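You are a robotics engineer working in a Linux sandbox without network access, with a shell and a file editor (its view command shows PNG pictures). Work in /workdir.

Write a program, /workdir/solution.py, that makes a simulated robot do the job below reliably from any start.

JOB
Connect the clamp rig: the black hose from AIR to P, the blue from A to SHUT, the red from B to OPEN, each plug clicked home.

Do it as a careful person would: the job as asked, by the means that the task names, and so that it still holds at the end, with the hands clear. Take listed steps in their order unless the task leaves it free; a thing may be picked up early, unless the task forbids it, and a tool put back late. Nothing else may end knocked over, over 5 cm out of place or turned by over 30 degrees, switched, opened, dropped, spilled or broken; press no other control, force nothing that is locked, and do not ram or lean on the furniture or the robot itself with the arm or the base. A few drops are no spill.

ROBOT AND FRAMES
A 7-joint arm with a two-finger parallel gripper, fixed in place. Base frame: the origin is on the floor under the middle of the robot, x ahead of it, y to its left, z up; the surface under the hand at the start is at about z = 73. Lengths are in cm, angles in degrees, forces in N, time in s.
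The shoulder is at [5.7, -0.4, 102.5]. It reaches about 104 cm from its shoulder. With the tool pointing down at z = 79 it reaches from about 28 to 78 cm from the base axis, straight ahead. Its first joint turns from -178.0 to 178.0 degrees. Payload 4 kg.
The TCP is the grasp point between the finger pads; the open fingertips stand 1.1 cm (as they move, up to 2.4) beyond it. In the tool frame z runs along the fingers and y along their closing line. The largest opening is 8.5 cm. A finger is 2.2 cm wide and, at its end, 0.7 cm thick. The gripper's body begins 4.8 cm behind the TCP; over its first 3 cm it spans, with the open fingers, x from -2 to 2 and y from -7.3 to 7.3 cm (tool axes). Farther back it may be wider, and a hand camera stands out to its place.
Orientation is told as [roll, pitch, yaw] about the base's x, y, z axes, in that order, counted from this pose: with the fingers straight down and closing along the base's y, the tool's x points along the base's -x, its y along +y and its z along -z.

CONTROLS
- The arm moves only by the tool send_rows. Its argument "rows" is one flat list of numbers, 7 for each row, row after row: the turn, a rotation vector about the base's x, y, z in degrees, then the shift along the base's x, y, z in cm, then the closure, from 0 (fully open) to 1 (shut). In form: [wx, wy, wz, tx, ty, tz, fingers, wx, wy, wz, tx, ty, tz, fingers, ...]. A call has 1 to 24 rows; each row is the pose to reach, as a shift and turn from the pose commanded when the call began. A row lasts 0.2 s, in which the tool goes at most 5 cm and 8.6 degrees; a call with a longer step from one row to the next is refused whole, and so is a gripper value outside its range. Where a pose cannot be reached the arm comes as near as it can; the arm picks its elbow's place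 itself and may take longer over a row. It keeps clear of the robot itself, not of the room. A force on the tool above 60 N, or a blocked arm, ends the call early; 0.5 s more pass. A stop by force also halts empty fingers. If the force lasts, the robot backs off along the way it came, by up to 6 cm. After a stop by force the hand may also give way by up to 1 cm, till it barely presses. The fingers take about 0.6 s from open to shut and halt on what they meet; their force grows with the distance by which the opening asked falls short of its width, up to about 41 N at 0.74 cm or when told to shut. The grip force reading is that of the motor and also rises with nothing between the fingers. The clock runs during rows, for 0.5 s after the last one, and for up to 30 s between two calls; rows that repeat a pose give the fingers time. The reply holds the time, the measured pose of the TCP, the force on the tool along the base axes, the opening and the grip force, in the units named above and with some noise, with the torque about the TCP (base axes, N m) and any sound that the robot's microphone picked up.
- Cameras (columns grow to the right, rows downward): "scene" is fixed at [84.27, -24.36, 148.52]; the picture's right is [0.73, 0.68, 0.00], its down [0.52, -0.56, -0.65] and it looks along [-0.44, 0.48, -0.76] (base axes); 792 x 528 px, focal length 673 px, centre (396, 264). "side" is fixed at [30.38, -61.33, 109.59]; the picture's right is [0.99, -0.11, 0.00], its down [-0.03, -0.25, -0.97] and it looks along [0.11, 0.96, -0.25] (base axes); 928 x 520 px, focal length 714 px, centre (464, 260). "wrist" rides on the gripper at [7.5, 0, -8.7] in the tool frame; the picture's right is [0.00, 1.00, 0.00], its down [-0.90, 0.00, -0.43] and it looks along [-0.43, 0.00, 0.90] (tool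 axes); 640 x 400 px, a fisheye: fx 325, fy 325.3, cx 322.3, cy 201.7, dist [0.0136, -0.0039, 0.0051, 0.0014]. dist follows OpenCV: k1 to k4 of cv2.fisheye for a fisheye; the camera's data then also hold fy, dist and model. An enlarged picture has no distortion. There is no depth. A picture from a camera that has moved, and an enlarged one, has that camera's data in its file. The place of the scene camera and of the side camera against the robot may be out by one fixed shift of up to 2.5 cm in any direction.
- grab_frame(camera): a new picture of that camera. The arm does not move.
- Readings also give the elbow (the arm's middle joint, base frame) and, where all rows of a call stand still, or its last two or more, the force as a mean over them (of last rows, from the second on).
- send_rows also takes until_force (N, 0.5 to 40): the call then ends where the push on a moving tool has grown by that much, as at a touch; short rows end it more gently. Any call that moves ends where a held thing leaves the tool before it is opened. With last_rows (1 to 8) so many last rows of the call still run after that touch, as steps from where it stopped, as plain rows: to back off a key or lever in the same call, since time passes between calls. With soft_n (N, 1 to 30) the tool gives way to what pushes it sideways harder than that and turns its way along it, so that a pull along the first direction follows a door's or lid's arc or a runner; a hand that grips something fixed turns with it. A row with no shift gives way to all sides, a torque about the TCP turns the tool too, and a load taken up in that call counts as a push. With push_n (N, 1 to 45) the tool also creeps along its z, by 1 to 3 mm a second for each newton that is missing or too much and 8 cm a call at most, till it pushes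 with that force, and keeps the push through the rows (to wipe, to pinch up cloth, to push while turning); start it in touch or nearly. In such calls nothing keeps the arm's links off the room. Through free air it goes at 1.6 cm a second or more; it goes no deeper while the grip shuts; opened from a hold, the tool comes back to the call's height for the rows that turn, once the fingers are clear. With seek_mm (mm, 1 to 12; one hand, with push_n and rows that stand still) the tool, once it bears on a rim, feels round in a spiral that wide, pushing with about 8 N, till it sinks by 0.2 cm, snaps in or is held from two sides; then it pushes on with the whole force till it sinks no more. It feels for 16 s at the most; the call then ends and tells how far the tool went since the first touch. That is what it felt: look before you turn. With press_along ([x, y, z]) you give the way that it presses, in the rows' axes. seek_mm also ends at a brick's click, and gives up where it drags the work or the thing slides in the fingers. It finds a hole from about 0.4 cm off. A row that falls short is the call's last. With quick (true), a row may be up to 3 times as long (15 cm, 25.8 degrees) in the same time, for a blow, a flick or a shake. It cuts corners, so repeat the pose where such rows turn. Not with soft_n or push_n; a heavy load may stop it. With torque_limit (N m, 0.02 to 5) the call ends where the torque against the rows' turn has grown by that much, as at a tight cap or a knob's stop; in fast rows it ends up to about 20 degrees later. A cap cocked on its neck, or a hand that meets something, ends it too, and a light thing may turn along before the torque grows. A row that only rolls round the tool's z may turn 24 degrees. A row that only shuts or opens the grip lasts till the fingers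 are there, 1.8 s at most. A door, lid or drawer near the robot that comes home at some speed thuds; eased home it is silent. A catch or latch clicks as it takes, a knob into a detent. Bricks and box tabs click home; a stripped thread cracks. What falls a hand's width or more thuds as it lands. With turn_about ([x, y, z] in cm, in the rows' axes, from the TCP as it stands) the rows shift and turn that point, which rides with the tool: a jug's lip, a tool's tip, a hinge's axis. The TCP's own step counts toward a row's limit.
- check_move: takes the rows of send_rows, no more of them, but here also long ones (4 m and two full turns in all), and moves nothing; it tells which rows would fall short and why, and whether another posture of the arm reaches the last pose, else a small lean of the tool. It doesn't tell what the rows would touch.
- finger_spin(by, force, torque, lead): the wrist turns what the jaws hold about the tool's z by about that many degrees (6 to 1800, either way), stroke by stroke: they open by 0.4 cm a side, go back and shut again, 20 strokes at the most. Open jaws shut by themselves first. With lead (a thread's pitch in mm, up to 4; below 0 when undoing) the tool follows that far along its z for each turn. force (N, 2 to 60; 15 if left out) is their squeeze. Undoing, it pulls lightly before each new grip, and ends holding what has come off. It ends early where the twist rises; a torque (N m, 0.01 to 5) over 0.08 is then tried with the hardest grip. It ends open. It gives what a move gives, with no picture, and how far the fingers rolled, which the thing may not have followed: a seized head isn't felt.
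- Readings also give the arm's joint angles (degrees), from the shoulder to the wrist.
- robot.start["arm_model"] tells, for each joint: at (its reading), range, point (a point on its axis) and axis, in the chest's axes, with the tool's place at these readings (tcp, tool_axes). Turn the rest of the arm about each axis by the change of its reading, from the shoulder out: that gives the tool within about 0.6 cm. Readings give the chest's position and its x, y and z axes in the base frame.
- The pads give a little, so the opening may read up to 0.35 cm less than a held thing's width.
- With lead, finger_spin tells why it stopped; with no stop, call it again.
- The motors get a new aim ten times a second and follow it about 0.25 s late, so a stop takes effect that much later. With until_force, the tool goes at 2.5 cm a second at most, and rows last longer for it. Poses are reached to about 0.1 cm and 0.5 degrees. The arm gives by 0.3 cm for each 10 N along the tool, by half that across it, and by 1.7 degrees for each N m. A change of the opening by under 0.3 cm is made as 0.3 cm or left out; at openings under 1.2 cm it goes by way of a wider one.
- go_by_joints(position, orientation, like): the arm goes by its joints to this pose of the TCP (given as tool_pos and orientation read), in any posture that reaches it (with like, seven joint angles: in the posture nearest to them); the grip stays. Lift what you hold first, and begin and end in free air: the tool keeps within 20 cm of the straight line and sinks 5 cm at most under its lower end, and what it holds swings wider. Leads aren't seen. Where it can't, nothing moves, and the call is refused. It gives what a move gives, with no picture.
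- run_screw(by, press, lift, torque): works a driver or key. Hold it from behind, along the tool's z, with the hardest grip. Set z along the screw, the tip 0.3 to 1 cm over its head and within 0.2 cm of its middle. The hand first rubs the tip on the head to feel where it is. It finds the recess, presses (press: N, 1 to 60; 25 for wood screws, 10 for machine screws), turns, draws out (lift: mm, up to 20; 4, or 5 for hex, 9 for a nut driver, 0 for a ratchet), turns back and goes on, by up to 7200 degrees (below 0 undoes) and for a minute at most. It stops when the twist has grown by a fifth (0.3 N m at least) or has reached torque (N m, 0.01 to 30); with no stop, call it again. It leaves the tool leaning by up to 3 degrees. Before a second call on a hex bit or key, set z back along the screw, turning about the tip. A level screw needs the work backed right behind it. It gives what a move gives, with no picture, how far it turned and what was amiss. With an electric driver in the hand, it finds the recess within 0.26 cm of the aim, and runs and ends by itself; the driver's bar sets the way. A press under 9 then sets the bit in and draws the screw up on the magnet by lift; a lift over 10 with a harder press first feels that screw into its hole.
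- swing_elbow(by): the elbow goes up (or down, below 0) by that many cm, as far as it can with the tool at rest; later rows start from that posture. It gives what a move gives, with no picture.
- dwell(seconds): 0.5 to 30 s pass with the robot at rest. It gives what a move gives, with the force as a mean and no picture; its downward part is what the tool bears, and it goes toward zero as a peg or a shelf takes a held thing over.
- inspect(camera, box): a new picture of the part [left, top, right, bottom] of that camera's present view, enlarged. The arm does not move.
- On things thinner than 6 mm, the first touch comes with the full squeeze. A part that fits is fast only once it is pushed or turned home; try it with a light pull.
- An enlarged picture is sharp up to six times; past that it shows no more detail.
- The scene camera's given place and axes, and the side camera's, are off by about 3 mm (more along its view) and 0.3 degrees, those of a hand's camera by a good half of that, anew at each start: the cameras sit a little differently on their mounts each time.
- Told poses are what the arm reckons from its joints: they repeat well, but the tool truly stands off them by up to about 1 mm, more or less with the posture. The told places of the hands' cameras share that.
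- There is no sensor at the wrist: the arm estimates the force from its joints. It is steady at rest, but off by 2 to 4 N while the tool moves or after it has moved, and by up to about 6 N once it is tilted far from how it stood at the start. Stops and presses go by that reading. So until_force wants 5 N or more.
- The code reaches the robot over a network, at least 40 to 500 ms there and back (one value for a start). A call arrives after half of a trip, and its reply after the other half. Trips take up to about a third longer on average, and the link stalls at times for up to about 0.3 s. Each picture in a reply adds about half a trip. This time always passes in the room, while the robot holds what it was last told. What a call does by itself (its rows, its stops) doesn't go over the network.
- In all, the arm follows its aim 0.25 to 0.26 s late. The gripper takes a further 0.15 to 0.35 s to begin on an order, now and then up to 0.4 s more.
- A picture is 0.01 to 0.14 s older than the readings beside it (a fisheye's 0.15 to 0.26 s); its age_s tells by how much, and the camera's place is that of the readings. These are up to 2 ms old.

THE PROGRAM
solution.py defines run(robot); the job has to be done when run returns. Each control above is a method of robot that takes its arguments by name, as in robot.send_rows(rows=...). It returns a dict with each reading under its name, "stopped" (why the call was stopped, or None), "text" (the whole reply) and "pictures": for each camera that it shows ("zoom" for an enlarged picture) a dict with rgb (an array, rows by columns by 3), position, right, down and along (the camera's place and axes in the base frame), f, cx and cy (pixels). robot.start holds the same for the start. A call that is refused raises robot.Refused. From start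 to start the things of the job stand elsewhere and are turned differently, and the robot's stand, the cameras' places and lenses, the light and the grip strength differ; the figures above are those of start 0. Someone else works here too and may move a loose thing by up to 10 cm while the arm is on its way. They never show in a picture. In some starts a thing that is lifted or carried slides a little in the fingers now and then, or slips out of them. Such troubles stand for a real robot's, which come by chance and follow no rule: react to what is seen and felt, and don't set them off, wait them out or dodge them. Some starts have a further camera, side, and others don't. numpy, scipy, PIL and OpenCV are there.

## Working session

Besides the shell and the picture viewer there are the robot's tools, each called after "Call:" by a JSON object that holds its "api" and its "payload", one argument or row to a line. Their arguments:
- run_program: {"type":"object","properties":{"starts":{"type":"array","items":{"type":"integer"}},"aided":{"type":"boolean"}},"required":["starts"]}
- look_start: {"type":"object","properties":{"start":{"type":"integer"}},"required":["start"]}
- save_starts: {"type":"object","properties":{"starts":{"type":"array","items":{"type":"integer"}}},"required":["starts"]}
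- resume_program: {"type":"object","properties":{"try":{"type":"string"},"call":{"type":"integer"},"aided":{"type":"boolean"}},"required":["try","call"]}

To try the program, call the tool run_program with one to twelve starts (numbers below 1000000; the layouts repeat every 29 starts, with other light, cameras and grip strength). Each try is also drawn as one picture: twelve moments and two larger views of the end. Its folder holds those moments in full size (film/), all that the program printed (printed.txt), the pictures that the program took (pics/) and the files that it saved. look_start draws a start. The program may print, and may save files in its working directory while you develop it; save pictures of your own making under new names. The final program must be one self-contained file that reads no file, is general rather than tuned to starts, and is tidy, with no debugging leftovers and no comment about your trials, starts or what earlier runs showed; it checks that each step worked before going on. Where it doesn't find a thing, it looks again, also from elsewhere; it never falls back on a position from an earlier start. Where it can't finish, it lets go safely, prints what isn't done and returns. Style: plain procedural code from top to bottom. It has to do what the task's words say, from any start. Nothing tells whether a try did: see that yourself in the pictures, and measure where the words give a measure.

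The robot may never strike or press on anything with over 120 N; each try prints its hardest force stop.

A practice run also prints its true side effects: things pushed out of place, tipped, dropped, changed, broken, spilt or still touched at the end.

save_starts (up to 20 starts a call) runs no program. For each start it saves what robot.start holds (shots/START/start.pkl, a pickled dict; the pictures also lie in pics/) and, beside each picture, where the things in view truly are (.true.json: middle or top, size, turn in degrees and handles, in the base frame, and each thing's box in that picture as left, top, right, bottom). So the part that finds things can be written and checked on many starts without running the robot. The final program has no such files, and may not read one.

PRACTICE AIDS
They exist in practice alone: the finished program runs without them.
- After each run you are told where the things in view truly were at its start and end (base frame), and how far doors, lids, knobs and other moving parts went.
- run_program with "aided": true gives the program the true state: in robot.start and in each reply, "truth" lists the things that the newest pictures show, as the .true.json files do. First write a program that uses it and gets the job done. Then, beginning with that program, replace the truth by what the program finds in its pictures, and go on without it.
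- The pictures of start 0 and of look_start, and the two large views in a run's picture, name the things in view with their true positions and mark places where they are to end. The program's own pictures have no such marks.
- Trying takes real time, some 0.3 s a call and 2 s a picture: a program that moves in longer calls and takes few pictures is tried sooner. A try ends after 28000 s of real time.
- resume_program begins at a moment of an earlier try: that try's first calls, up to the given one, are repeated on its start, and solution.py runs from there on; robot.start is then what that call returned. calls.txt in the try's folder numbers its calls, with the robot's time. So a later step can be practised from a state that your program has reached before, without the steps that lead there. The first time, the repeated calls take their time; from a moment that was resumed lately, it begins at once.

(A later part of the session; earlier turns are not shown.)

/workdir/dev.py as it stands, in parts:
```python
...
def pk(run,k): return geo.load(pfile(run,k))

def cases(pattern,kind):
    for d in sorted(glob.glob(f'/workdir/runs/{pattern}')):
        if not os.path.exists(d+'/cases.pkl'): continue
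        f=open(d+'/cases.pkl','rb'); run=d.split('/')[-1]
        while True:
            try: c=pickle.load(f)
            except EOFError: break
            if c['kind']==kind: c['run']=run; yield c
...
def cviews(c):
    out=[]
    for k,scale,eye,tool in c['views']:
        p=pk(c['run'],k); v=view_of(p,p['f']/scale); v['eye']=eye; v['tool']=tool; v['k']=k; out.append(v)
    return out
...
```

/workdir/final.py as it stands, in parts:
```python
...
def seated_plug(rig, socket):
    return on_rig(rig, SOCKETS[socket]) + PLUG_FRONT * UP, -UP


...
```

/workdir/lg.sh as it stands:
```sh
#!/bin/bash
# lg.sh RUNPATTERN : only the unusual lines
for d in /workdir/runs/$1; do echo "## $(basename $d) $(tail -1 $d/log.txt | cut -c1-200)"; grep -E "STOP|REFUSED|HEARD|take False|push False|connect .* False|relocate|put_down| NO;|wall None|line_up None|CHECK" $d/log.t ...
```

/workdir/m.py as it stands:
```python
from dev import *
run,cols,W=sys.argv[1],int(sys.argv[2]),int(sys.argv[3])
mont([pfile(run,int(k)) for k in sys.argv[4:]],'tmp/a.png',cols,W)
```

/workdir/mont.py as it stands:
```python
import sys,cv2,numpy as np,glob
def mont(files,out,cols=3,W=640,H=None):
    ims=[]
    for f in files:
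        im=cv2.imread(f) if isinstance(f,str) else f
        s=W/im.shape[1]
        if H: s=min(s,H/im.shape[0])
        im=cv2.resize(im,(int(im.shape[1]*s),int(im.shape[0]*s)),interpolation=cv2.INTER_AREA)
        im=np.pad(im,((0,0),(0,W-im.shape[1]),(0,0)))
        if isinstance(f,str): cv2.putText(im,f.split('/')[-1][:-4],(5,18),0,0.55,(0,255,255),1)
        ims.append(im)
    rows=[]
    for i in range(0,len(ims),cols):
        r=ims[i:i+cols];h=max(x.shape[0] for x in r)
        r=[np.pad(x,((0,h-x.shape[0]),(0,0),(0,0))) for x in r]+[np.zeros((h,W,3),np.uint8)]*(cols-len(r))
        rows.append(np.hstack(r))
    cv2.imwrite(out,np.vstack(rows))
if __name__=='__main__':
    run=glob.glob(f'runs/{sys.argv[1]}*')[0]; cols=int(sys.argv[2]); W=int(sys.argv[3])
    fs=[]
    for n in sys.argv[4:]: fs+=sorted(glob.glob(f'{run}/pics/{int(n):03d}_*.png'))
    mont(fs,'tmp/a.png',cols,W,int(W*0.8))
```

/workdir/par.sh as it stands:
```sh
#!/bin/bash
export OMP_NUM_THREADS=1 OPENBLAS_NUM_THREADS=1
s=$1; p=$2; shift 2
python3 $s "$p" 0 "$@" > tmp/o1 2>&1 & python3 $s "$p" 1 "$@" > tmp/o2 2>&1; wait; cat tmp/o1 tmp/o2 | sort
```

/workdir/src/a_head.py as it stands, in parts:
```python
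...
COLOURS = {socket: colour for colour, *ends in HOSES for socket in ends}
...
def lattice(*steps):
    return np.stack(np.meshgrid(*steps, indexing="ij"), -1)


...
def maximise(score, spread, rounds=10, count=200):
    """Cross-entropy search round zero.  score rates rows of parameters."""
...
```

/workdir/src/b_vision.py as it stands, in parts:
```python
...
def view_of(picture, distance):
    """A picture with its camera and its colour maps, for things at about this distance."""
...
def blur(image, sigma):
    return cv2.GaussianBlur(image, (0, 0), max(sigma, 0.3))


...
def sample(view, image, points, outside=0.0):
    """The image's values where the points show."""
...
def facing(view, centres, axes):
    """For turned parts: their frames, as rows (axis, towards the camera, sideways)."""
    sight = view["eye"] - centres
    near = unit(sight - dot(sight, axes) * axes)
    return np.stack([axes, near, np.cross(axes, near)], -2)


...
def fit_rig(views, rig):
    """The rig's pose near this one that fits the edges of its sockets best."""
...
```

View /workdir/tmp/a.png

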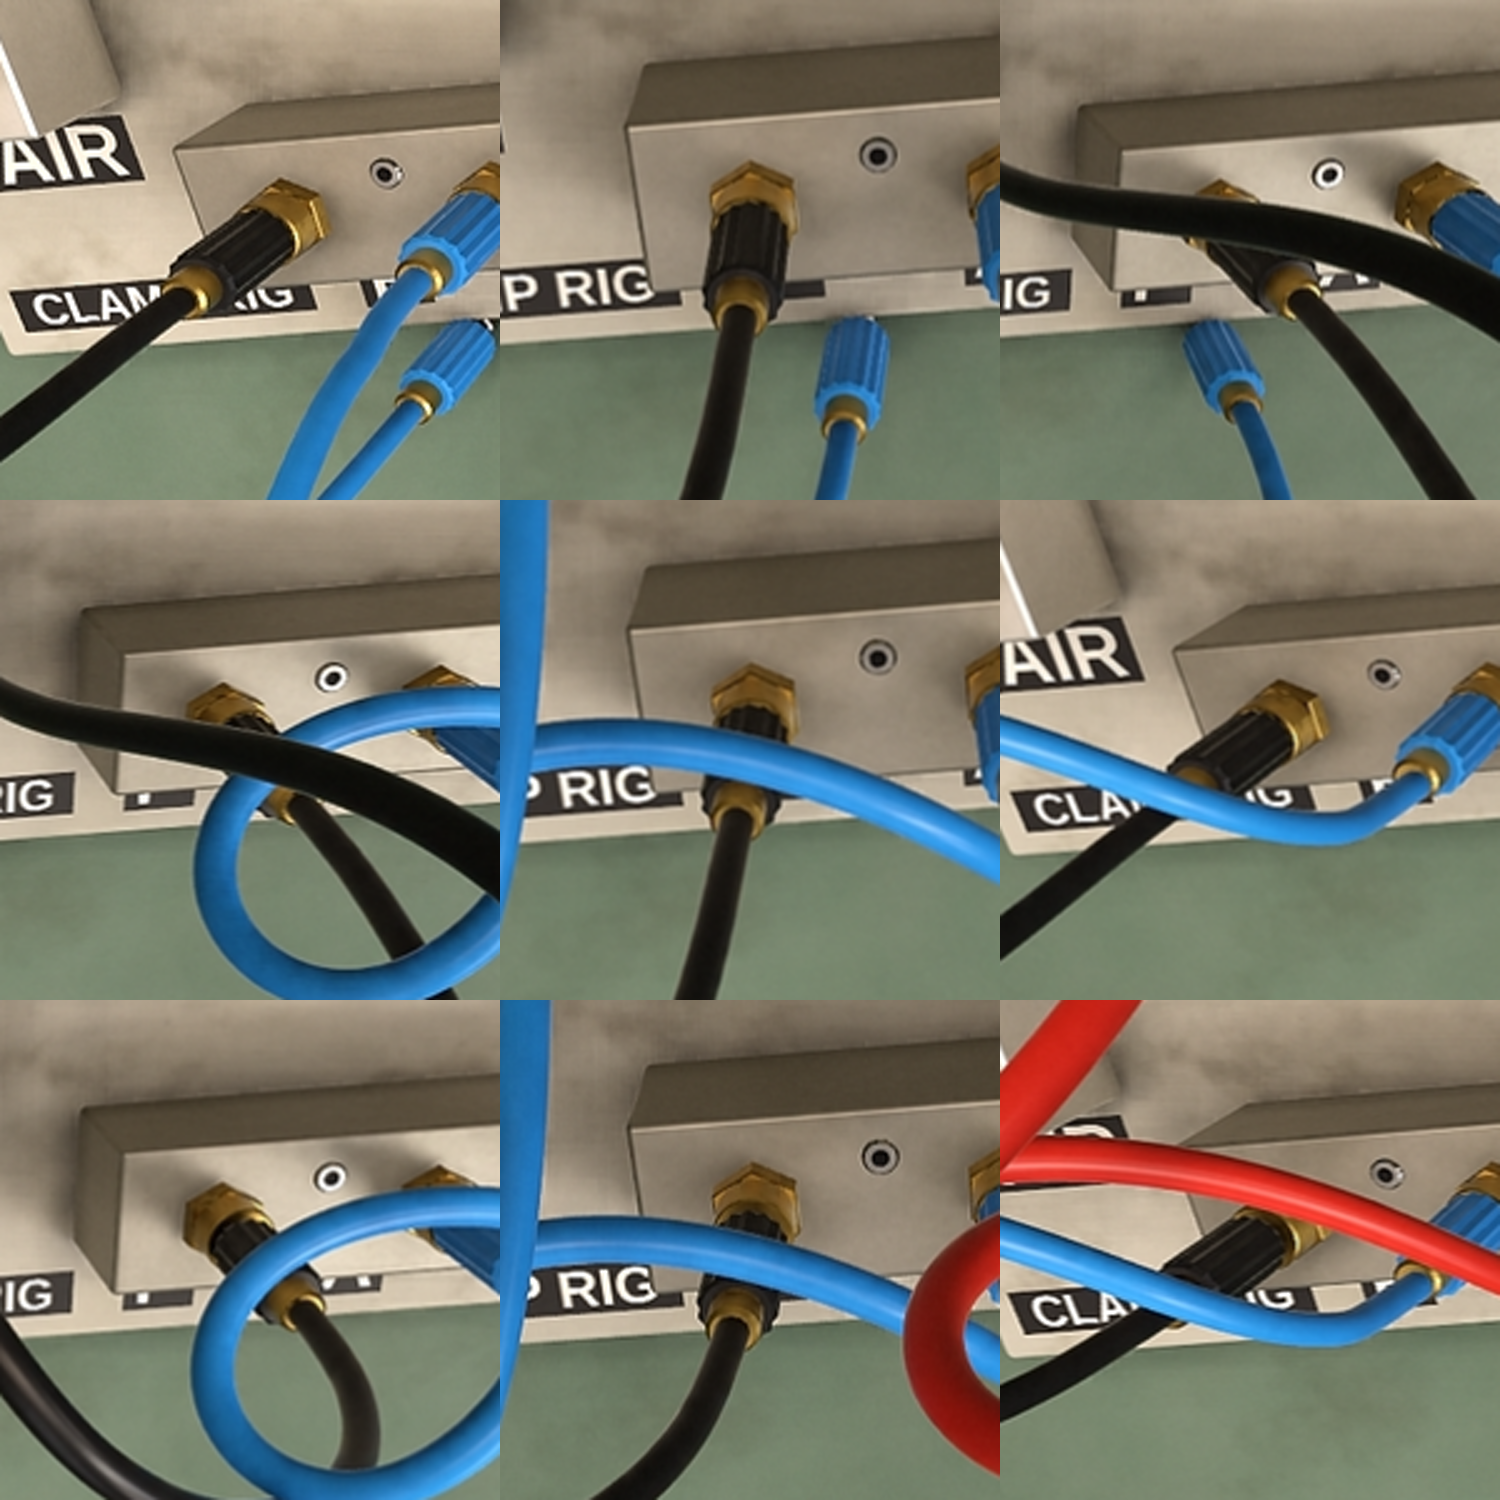

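```bash
cd /workdir; cat > t27.py <<'E'
from dev import *
import dev
def tmpl():
    patches=[((-1.4,-1.55,-1.7,-1.85),(-0.35,-0.2,0,0.2,0.35),0.45,-0.5,1.0),
             ((-1.3,),(-0.5,-0.25,0,0.25,0.5),0.56,0.25,-0.5),
             ((-1.15,),(-0.4,-0.2,0,0.2,0.4),0.68,0.25,-0.5),
             ((-2.1,-2.3),(-0.15,0,0.15),0.3,0.5,-0.7),
             ((-1.7,-1.9),(-0.62,0.62),0.0,0,-0.5)]
    return np.array([(place, np.sqrt(max(radius ** 2 - side ** 2, 0)), side, colour / len(places) / len(sides), brass / len(places) / len(sides))
                     for places, sides, radius, colour, brass in patches for place in places for side in sides])
T=tmpl()
def sc(views,colour,centres,axes):
    total=0
    for view in views:
        if (colour,'p2') not in view: view[colour,'p2']=blur(np.dstack([view[colour], view["brass"]]), 0.06 * view["scale"])
        spots = centres[..., None, :] + T[:, :3] @ facing(view, centres, axes)
        total = total + np.sum(sample(view, view[colour, "p2"], spots) * T[:, 3:], (-1, -2))
    return total/len(views)
def fit(vs,col,e):
    def score(x):
        cs=e[0]+x; return sc(vs,col,cs,e[1]+0*cs)
    tries=lattice(np.arange(-.3,.31,.1),np.arange(-.3,.31,.1),np.arange(-.4,1.3,.1)).reshape(-1,3); s=tries[score(tries).argmax()]
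    x,m=maximise(lambda x:score(s+x),[.05,.05,.08],6,100); return x+s,m
pat=sys.argv[1]; part=int(sys.argv[2]); last=None; line=''; n=-1
for c in cases(pat,'seated'):
    key=(c['run'],c['views'][0][0])
    if key!=last:
        if line: print(line)
        n+=1; line=''; last=key
        if n%2==part: vs=cviews(c); line=f"{key[0][4:]} p{key[1]:03d}"
    if n%2!=part: continue
    col=COLOURS[c['socket']]; e=seated_plug(c['rig'],c['socket']); x,m=fit(vs,col,e)
    line+=f" | {c['socket']} {m:.1f} z{x[2]:+.2f} r{np.hypot(*x[:2]):.2f}"
print(line)
if part:
  rig=np.array([63.6,18.0,73,292.3])
  for ks in ((25,26,27),(38,39,40),(48,49,50),(61,62,63),(71,72,73)):
    vs=[view_of(pk('014_start1',k),30) for k in ks]; r=fit_rig(vs,rig)
    print('z014',ks,r.round(2),[(s,fit(vs,COLOURS[s],seated_plug(r,s))[0].round(2)) for s in ('AIR','P','A')])
E
./par.sh t27.py "01[45]_*" | cut -c1-260
```

```text
start1 p015 | AIR 1.2 z+0.26 r0.04
start1 p028 | P 1.2 z+0.24 r0.07 | AIR 1.1 z+0.27 r0.10
start1 p041 | P 1.3 z+0.20 r0.06 | AIR 1.2 z+0.25 r0.13 | A 1.0 z+0.24 r0.21
start1 p059 | P 1.3 z+0.21 r0.06 | AIR 1.1 z+0.24 r0.10 | A 1.1 z+0.27 r0.24
start1 p066 | P 1.3 z+0.19 r0.07 | AIR 1.2 z+0.23 r0.11 | A 0.7 z+0.26 r0.08
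start1 p079 | P 1.1 z+0.32 r0.09 | AIR 1.2 z+0.20 r0.09 | A 0.8 z+0.20 r0.15
start1 p089 | SHUT 1.3 z+0.32 r0.08 | P 1.2 z+0.21 r0.03 | AIR 1.1 z+0.18 r0.11 | A 1.5 z+0.16 r0.11
start1 p102 | AIR 1.1 z+0.17 r0.10 | P 1.2 z+0.19 r0.04 | SHUT 1.3 z+0.33 r0.06 | A 1.5 z+0.19 r0.11 | B 1.6 z+0.13 r0.09
start1 p112 | AIR 1.1 z+0.28 r0.12 | P 1.2 z+0.23 r0.05 | OPEN 1.5 z+0.36 r0.03 | SHUT 1.3 z+0.38 r0.05 | A 1.4 z+0.23 r0.08 | B 1.3 z+0.24 r0.16
start17 p015 | AIR 1.0 z+0.28 r0.08
start17 p031 | AIR 0.7 z+0.20 r0.12 | P 0.7 z+0.25 r0.13
start17 p044 | AIR 0.9 z+0.26 r0.12 | P 0.7 z+0.24 r0.24
start17 p054 | AIR 0.9 z+0.28 r0.14 | P 0.7 z+0.24 r0.22
start17 p064 | AIR 0.9 z+0.25 r0.14 | P 0.7 z+0.22 r0.22
start17 p074 | AIR 0.7 z+0.41 r0.17 | P 0.7 z+0.35 r0.08
start17 p084 | AIR 0.9 z+0.39 r0.15 | P 0.5 z+0.42 r0.17
start2 p028 | AIR 1.3 z+0.15 r0.23
start2 p038 | AIR 1.3 z+0.17 r0.20 | P 1.4 z+0.19 r0.20
start2 p051 | AIR 1.3 z+0.18 r0.21 | P 1.4 z+0.19 r0.21 | A 1.6 z+0.22 r0.10
start2 p061 | AIR 1.2 z+0.09 r0.16 | SHUT 1.5 z+0.31 r0.05 | P 1.4 z+0.15 r0.18 | A 1.2 z+0.14 r0.08
start2 p074 | AIR 1.2 z+0.13 r0.19 | A 1.2 z+0.21 r0.08 | P 1.4 z+0.20 r0.19 | B 1.3 z+0.12 r0.05 | SHUT 1.5 z+0.35 r0.06
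start2 p084 | AIR 1.2 z+0.11 r0.17 | A 1.1 z+0.18 r0.09 | OPEN 1.6 z+0.16 r0.14 | P 1.0 z+0.08 r0.14 | B 1.4 z+0.05 r0.07 | SHUT 1.5 z+0.31 r0.07
start22 p025 | AIR 1.2 z+0.24 r0.19
start22 p035 | AIR 1.2 z+0.28 r0.17 | P 1.3 z+0.18 r0.19
start22 p048 | AIR 1.2 z+0.32 r0.19 | A 1.6 z+0.22 r0.12 | P 1.3 z+0.20 r0.17
start22 p058 | AIR 1.3 z+0.27 r0.18 | SHUT 1.5 z+0.37 r0.12 | A 1.5 z+0.20 r0.09 | P 1.3 z+0.17 r0.14
start22 p068 | AIR 1.1 z+0.27 r0.16 | SHUT 1.5 z+0.35 r0.12 | A 1.5 z+0.19 r0.09 | P 1.3 z+0.18 r0.14
start22 p078 | AIR 1.2 z+0.23 r0.17 | SHUT 1.5 z+0.39 r0.10 | A 1.5 z+0.23 r0.11 | P 1.3 z+0.21 r0.15
start22 p091 | AIR 1.2 z+0.27 r0.17 | SHUT 1.5 z+0.38 r0.09 | B 1.0 z+0.18 r0.06 | A 1.5 z+0.23 r0.12 | P 1.3 z+0.21 r0.14
start22 p109 | AIR 1.1 z+0.32 r0.19 | SHUT 1.5 z+0.38 r0.10 | B 1.0 z+0.18 r0.05 | A 1.5 z+0.24 r0.13 | P 1.3 z+0.20 r0.14
start22 p127 | AIR 1.2 z+0.31 r0.16 | SHUT 1.4 z+0.39 r0.08 | B 1.0 z+0.11 r0.10 | A 1.5 z+0.22 r0.11 | P 1.3 z+0.24 r0.13
start22 p140 | AIR 1.1 z+0.31 r0.18 | SHUT 1.5 z+0.37 r0.08 | B 1.0 z+0.20 r0.13 | A 1.5 z+0.19 r0.11 | P 1.3 z+0.21 r0.14
start22 p147 | AIR 1.2 z+0.32 r0.17 | SHUT 1.5 z+0.38 r0.08 | B 1.1 z+0.22 r0.12 | A 1.3 z+0.22 r0.13 | P 1.3 z+0.22 r0.14
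start22 p153 | AIR 1.1 z+0.30 r0.18 | SHUT 1.4 z+0.37 r0.08 | B 1.0 z+0.19 r0.12 | A 1.3 z+0.23 r0.16 | P 1.3 z+0.18 r0.12
start28 p035 | AIR 1.2 z+0.09 r0.03
start28 p048 | AIR 1.2 z+0.14 r0.07
start28 p058 | AIR 1.1 z+0.15 r0.09 | P 1.2 z+0.14 r0.20
start28 p071 | AIR 1.1 z+0.13 r0.08 | A 1.6 z+0.14 r0.04 | P 1.2 z+0.14 r0.19
start28 p081 | AIR 1.0 z+0.10 r0.11 | SHUT 1.4 z+0.28 r0.05 | A 1.5 z+0.14 r0.03 | P 0.9 z+0.09 r0.11
start28 p094 | AIR 1.1 z+0.08 r0.12 | SHUT 1.5 z+0.26 r0.05 | P 0.9 z+0.04 r0.09 | B 1.5 z+0.16 r0.03 | A 1.5 z+0.14 r0.01
start28 p104 | AIR 0.6 z+0.19 r0.13 | SHUT 1.5 z+0.27 r0.06 | OPEN 1.6 z+0.20 r0.05 | P 0.9 z+0.08 r0.09 | B 1.4 z+0.22 r0.05 | A 1.4 z+0.16 r0.02
start6 p015 | AIR 0.9 z+0.18 r0.09
start6 p025 | AIR 0.9 z+0.20 r0.08 | P 0.8 z+0.27 r0.13
start6 p038 | AIR 0.8 z+0.21 r0.09 | A 1.1 z+0.18 r0.02 | P 0.9 z+0.29 r0.14
start6 p048 | P 0.5 z-0.06 r0.07 | AIR 0.7 z-0.03 r0.15 | SHUT 1.3 z+0.32 r0.07 | A 1.4 z+0.26 r0.10
start6 p061 | AIR 0.7 z-0.06 r0.14 | A 1.4 z+0.22 r0.10 | P 0.5 z-0.08 r0.06 | B 1.0 z+0.32 r0.14 | SHUT 1.3 z+0.27 r0.10
start6 p071 | AIR 0.6 z-0.04 r0.18 | OPEN 1.5 z+0.39 r0.09 | A 0.9 z+0.33 r0.13 | P 0.6 z+0.01 r0.09 | B 1.0 z+0.46 r0.19 | SHUT 1.3 z+0.32 r0.10
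z014 (25, 26, 27) [ 63.56  18.02  73.32 292.59] [('AIR', array([-0.01, -0.13,  0.22])), ('P', array([0.04, 0.02, 0.17])), ('A', array([0.67, 0.37, 0.4 ]))]
z014 (38, 39, 40) [ 63.58  18.04  73.28 292.54] [('AIR', array([-0.  , -0.13,  0.18])), ('P', array([ 0.04, -0.  ,  0.15])), ('A', array([ 0.  , -0.03,  0.13]))]
z014 (48, 49, 50) [ 63.57  18.    73.37 292.63] [('AIR', array([-0.08, -0.1 ,  0.24])), ('P', array([0.03, 0.06, 0.25])), ('A', array([-0.  ,  0.  ,  0.11]))]
z014 (61, 62, 63) [ 63.55  18.03  73.29 292.53] [('AIR', array([-0.09, -0.11,  0.24])), ('P', array([-0.  ,  0.02,  0.16])), ('A', array([-0.01, -0.03,  0.12]))]
z014 (71, 72, 73) [ 63.56  17.94  73.35 292.41] [('AIR', array([ 0.27, -0.18, -0.54])), ('P', array([-0.03,  0.19,  0.6 ])), ('A', array([-0.01,  0.06,  0.17]))]
```

```bash
cd /workdir; ./lg.sh "015_*" 260
```

```text
## 015_start1 [408 p114 706s] check_rig (array([ 63.7 ,  18.03,  72.24, 292.53]), 0.6) A 4.4 z0.08 xy0.05; AIR 4.7 z0.03 xy0.08; B 3.8 z0.10 xy0.13; OPEN 4.4 z0.06 xy0.09; P 4.3 z0.13 xy0.09; SHUT 4.5 z0.12 xy0.06;
[44 p14 93s] STOP stopped in row 5: the force on the tool changed by as much as was asked; the commanded pos [58.34, 25.26, 82.46] [0.3, -1.3, -1.9] [-5.1, 46.1, -21.3, 102.3, -52.8, 23.3, -70.9]
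[95 p24 166s]   push False [0.5, 1.2, -0.2] [(0.54, 4.7), (0.6, 8.5), (0.7, 12.2), (0.75, 16.0), (0.76, 20.5), (0.81, 25.0), (0.87, 28.1), (1.03, 30.4), (1.16, 33.2), (1.29, 36.3)] [-10.0, -4.9, 36.3] q[ 34  38  20 124  33 -19 143]
[190 p52 341s] wall None
[197 p55 350s] wall None
[204 p58 358s] relocate
[204 p58 358s] == connect SHUT False cpu 28
[225 p65 392s] take False cost 15.2 [-0.46  0.    2.18] a65.0 s0.0 side[ 0.4 -0.2  0.9] Lnan w0 spin0 arc0 near [3.22] width 0.0 34.4 q[-16  68 -11  64 -46  71 137] | true [59.5, 13.8, 80.1] y123.0 t3
[228 p65 397s] put_down
[228 p65 397s] relocate
[228 p65 397s] == connect SHUT False cpu 30
[267 p78 463s] STOP stopped in row 5: the force on the tool changed by as much as was asked; the commanded pos [58.56, 7.42, 79.43] [0.7, -1.4, 0.0] [19.2, 46.4, 19.6, 88.3, -19.7, 48.5, -69.2]
[270 p78 468s] put_down
[270 p78 468s] relocate
[270 p78 468s] == connect SHUT False cpu 38
## 015_start17 [295 p86 632s] check_rig (array([ 44.41,  -2.44,  72.45, 297.44]), 0.67) AIR 3.8 z0.20 xy0.12; P 2.7 z0.22 xy0.12;
[81 p26 159s] CHECK would fall short: row 11, 12 (row 11: joint 6, 7 at its end (1 is at the shoulder); short by 1.0 cm and 19.0 degrees; another posture of the arm reaches the last pose)
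[147 p43 310s] HEARD thud
[148 p43 312s] HEARD thud, thud
[148 p43 312s] put_down
[148 p43 312s] == connect A False cpu 22
[162 p49 334s] wall None
[182 p53 389s] HEARD thud
[183 p53 391s] put_down
[183 p53 391s] == connect A False cpu 29
[217 p63 470s] HEARD thud
[218 p63 472s] put_down
[218 p63 472s] == connect A False cpu 35
[232 p69 493s] wall None
[252 p73 554s] HEARD thud
[253 p73 556s] put_down
[253 p73 556s] == connect A False cpu 42
[288 p83 622s] put_down
[288 p83 622s] relocate
[288 p83 622s] == connect A False cpu 47
## 015_start2 [322 p86 644s] check_rig (array([  4.22, -42.71,  72.31, 165.09]), 0.63) A 3.5 z-0.02 xy0.06; AIR 4.6 z0.00 xy0.10; B 3.9 z0.00 xy0.06; OPEN 4.6 z-0.00 xy0.07; P 3.3 z-0.02 xy0.11; SHUT 4.5 z-0.00 xy0
[15 p7 22s] wall None
[31 p11 64s] STOP stopped in row 5: the force on the tool changed by as much as was asked; the commanded pos [34.19, -31.0, 76.43] [0.6, 3.2, 3.2] [33.8, 87.2, 70.0, 138.6, 42.2, -27.6, -137.5]
[31 p11 64s] take False cost 4.2 [-0.39  0.    2.01] a45.0 s0.0 side[ 0.  -0.1  1. ] L-15 w219 spin-123 arc0 near [4.04] width 2.72 0.1 q[  34   87   70  139   42  -28 -138] | true [34.4, -32.6, 73.9] y-172.0 t98
[34 p11 70s] put_down
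[34 p11 70s] == connect AIR False cpu 7
[48 p17 88s] wall None
[77 p24 149s] STOP stopped in row 6: the force on the tool changed by as much as was asked; the commanded pos [15.52, -44.97, 82.6] [2.5, 0.3, 0.0] [-57.7, 55.5, 8.3, 73.8, 19.2, 81.8, 36.0]
[79 p24 151s]   push False [2.8, -0.6, -0.7] [(-0.0, 0.0), (-0.0, 6.1), (0.01, 12.2)] [4.0, 3.2, 12.2] q[-58  56   8  73  19  82  36]
[148 p43 265s] wall None
[239 p66 458s] wall None
## 015_start22 [506 p155 988s] check_rig (array([ 47.59,   5.17,  72.41, 259.81]), 0.64) A 3.9 z0.07 xy0.12; AIR 4.1 z0.04 xy0.12; B 3.1 z-0.04 xy0.09; P 4.2 z0.04 xy0.12; SHUT 4.2 z0.05 xy0.02;
[29 p11 58s] take False cost 3.2 [-0.78  0.    2.03] a39.0 s0.0 side[-0. -0.  1.] L-10 w232 spin-92 arc0 near [3.53] width 2.73 0.1 q[  97   63   56  114   27   12 -110] | true [51.0, 28.7, 73.7] y-116.0 t89
[32 p11 64s] put_down
[32 p11 64s] == connect AIR False cpu 7
[46 p17 82s] wall None
[65 p21 122s] HEARD thud
[115 p34 212s] STOP stopped in row 6: the force on the tool changed by as much as was asked; the commanded pos [42.23, 9.96, 82.76] [0.3, 0.2, -0.2] [45.0, 35.6, -1.5, 126.1, 64.4, 44.8, 25.9]
[138 p40 245s] wall None
[232 p63 444s] wall None
[250 p67 496s] STOP stopped in row 6: the held thing left the tool; the commanded pose is now the measured one [43.15, 37.75, 81.23] [1.8, -0.1, 0.3] [31.8, 66.7, -8.9, 47.8, -11.3, 95.2, 147.0]
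[250 p67 496s] take False cost 7.0 [-0.53  0.    2.16] a63.0 s0.0 side[-0.   0.1  1. ] L0 w42 spin77 arc0 near [4.31] width 0.0 19.2 q[ 32  67  -9  48 -11  95 147] | true [42.0, 37.8, 73.9] y98.0 t98
[253 p67 502s] put_down
[253 p67 502s] == connect B False cpu 39
[267 p73 526s] wall None
[285 p77 577s] STOP stopped in row 5: the held thing left the tool; the commanded pose is now the measured one [42.4, 37.72, 81.52] [2.8, -1.5, -0.9] [33.0, 65.8, -7.8, 49.2, -11.5, 95.1, 148.7]
[285 p77 577s] take False cost 6.7 [-0.29  0.    1.94] a63.0 s0.0 side[-0.   0.1  1. ] L20 w41 spin95 arc0 near [4.19] width 0.0 19.3 q[ 33  66  -8  49 -12  95 149] | true [41.1, 37.6, 73.9] y99.0 t98
[288 p77 583s] put_down
[288 p77 583s] == connect B False cpu 46
[302 p83 608s] wall None
[373 p105 763s] wall None
[380 p108 773s] relocate
[380 p108 773s] == connect OPEN False cpu 62
[415 p123 823s] wall None
[422 p126 833s] relocate
[422 p126 833s] == connect OPEN False cpu 68
[454 p139 886s] take False cost 12.3 [-0.7   0.    1.84] a10.0 s0.0 side[ 0. -1. -0.] Lnan w0 spin0 arc0 near [1.39] width 2.68 0.2 q[  4  25  -6 122  34  31 132] | true [46.5, -1.7, 75.5] y87.0 t58
[457 p139 891s] put_down
[457 p139 891s] relocate
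[457 p139 891s] == connect OPEN False cpu 73
[482 p146 949s] STOP stopped in row 10: the force on the tool changed by as much as was asked; the commanded po [44.46, -6.45, 77.59] [0.2, -0.2, -1.6] [-16.0, 36.5, -9.0, 116.8, 12.2, 27.5, -114.7]
[485 p146 954s] put_down
[485 p146 954s] relocate
[485 p146 954s] == connect OPEN False cpu 77
[499 p152 978s] relocate
[499 p152 978s] == connect OPEN False cpu 79
## 015_start28 [386 p106 848s] check_rig (array([  0.67, -44.35,  72.3 , 189.84]), 0.62) A 4.2 z-0.00 xy0.04; AIR 3.5 z-0.08 xy0.09; B 3.8 z-0.03 xy0.02; OPEN 4.7 z-0.01 xy0.05; P 4.0 z0.00 xy0.06; SHUT 4.7 z0.01 xy
[36 p11 72s] put_down
[36 p11 72s] relocate
[36 p11 72s] == connect AIR False cpu 7
[68 p21 134s] STOP stopped in row 5: the held thing left the tool; the commanded pose is now the measured one [24.59, -42.66, 80.76] [1.2, 0.3, 0.9] [-55.9, 32.4, 9.8, 129.9, -0.4, -9.3, -11.2]
[68 p21 134s] take False cost 5.8 [-0.53  0.    2.16] a63.0 s0.0 side[ 0. -0.  1.] L170 w188 spin74 arc0 near [4.27] width 0.0 33.3 q[-56  32  10 130   0  -9 -11] | true [24.6, -43.3, 73.7] y-164.0 t90
[71 p21 140s] put_down
[71 p21 140s] == connect AIR False cpu 13
[154 p47 308s] take False cost 8.0 [-0.64  0.    2.13] a57.0 s0.0 side[-0.5  0.5  0.7] L-150 w162 spin103 arc72 near [5.0] width 2.72 0.1 q[-59  32   1 117  36  44 -36] | true [10.2, -37.9, 75.7] y-13.0 t50
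[157 p47 315s] put_down
[157 p47 315s] == connect P False cpu 25
[309 p89 650s] CHECK would fall short: row 2, 3 (row 2: joint 6, 7 at its end (1 is at the shoulder); short by 7.0 cm and 0.0 degrees; another posture of the arm reaches the last pose)
## 015_start6 [286 p73 514s] check_rig (array([ 60.94,  24.66,  72.29, 298.98]), 0.58) A 3.1 z0.13 xy0.15; AIR 3.7 z0.01 xy0.12; B 2.7 z0.29 xy0.15; OPEN 4.0 z0.32 xy0.10; P 2.8 z0.12 xy0.10; SHUT 4.1 z0.06 xy0.03;
```

```bash
cd /workdir; sed -n 1,12p runs/015_start22/log.txt | cut -c1-220; grep -n -A3 "p4[4-7] " runs/015_start28/log.txt | cut -c1-220 | head -20; python3 m.py 015_start22 4 450 8 9 10 11; cp tmp/a.png tmp/b.png; python3 m.py 015_start28 4 450 44 45 46 47; python3 -c "
import cv2,numpy as np
a=cv2.imread('/workdir/tmp/b.png');b=cv2.imread('/workdir/tmp/a.png');cv2.imwrite('/workdir/tmp/a.png',np.vstack([a,b]))"
```

```text
[8 p4 16s] fit_rig [ 47.45   5.17  72.97 259.55] [([47.4, 5.3, 76.6], -101.0)]
[8 p4 16s] check_rig (array([ 47.46,   5.19,  72.5 , 259.56]), 0.73)
[15 p7 25s] wall (88, 64.9)
[22 p10 34s] find black [3.64, 2.83, 2.4, 2.36, 2.37, 2.23, 1.91] 
      [49.8  24.74 73.78] y-108 t94 loc[-19.7  -1.5   0.8] | true [49.8, 24.9, 73.8] y-90.0 t93 
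      [51.05 28.55 73.81] y-108 t93 loc[-23.7  -0.9   0.8] | true [51.0, 28.7, 73.7] y-116.0 t89
[29 p11 58s] take False cost 3.2 [-0.78  0.    2.03] a39.0 s0.0 side[-0. -0.  1.] L-10 w232 spin-92 arc0 near [3.53] width 2.73 0.1 q[  97   63   56  114   27   12 -110] | true [51.0, 28.7, 73.7] y-116.0 t89
[32 p11 64s] put_down
[32 p11 64s] == connect AIR False cpu 7
[39 p14 74s] check_rig (array([ 47.49,   5.19,  72.58, 259.61]), 0.73)
[46 p17 82s] wall None
[53 p20 91s] find black [3.71, 2.9, 2.43, 2.33, 2.4, 2.43, 1.92] 
33:[149 p46 299s] find black [2.89, 2.59, 2.55, 1.77, 2.71, 3.04, 2.76] 
34-      [ 10.71 -37.06  75.18] y-173 t58 loc[-11.1  -5.7   2.3] | true [10.4, -36.4, 76.4] y30.0 t7
35:[154 p47 308s] take False cost 8.0 [-0.64  0.    2.13] a57.0 s0.0 side[-0.5  0.5  0.7] L-150 w162 spin103 arc72 near [5.0] width 2.72 0.1 q[-59  32   1 117  36  44 -36] | true [10.2, -37.9, 75.7] y-13.0 t50
36:[157 p47 315s] put_down
37:[157 p47 315s] == connect P False cpu 25
38-[164 p50 325s] check_rig (array([  0.73, -44.29,  72.48, 189.44]), 0.7) AIR 4.7 z-0.07 xy0.04;
39-[171 p53 336s] find black [4.2, 2.22, 2.15, 2.16, 2.0, 2.6, 2.33] 
40-      [ 13.77 -37.06  75.14] y-139 t15 loc[-14.   -5.    2.4] | true [13.6, -36.8, 75.2] y30.0 t14
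```

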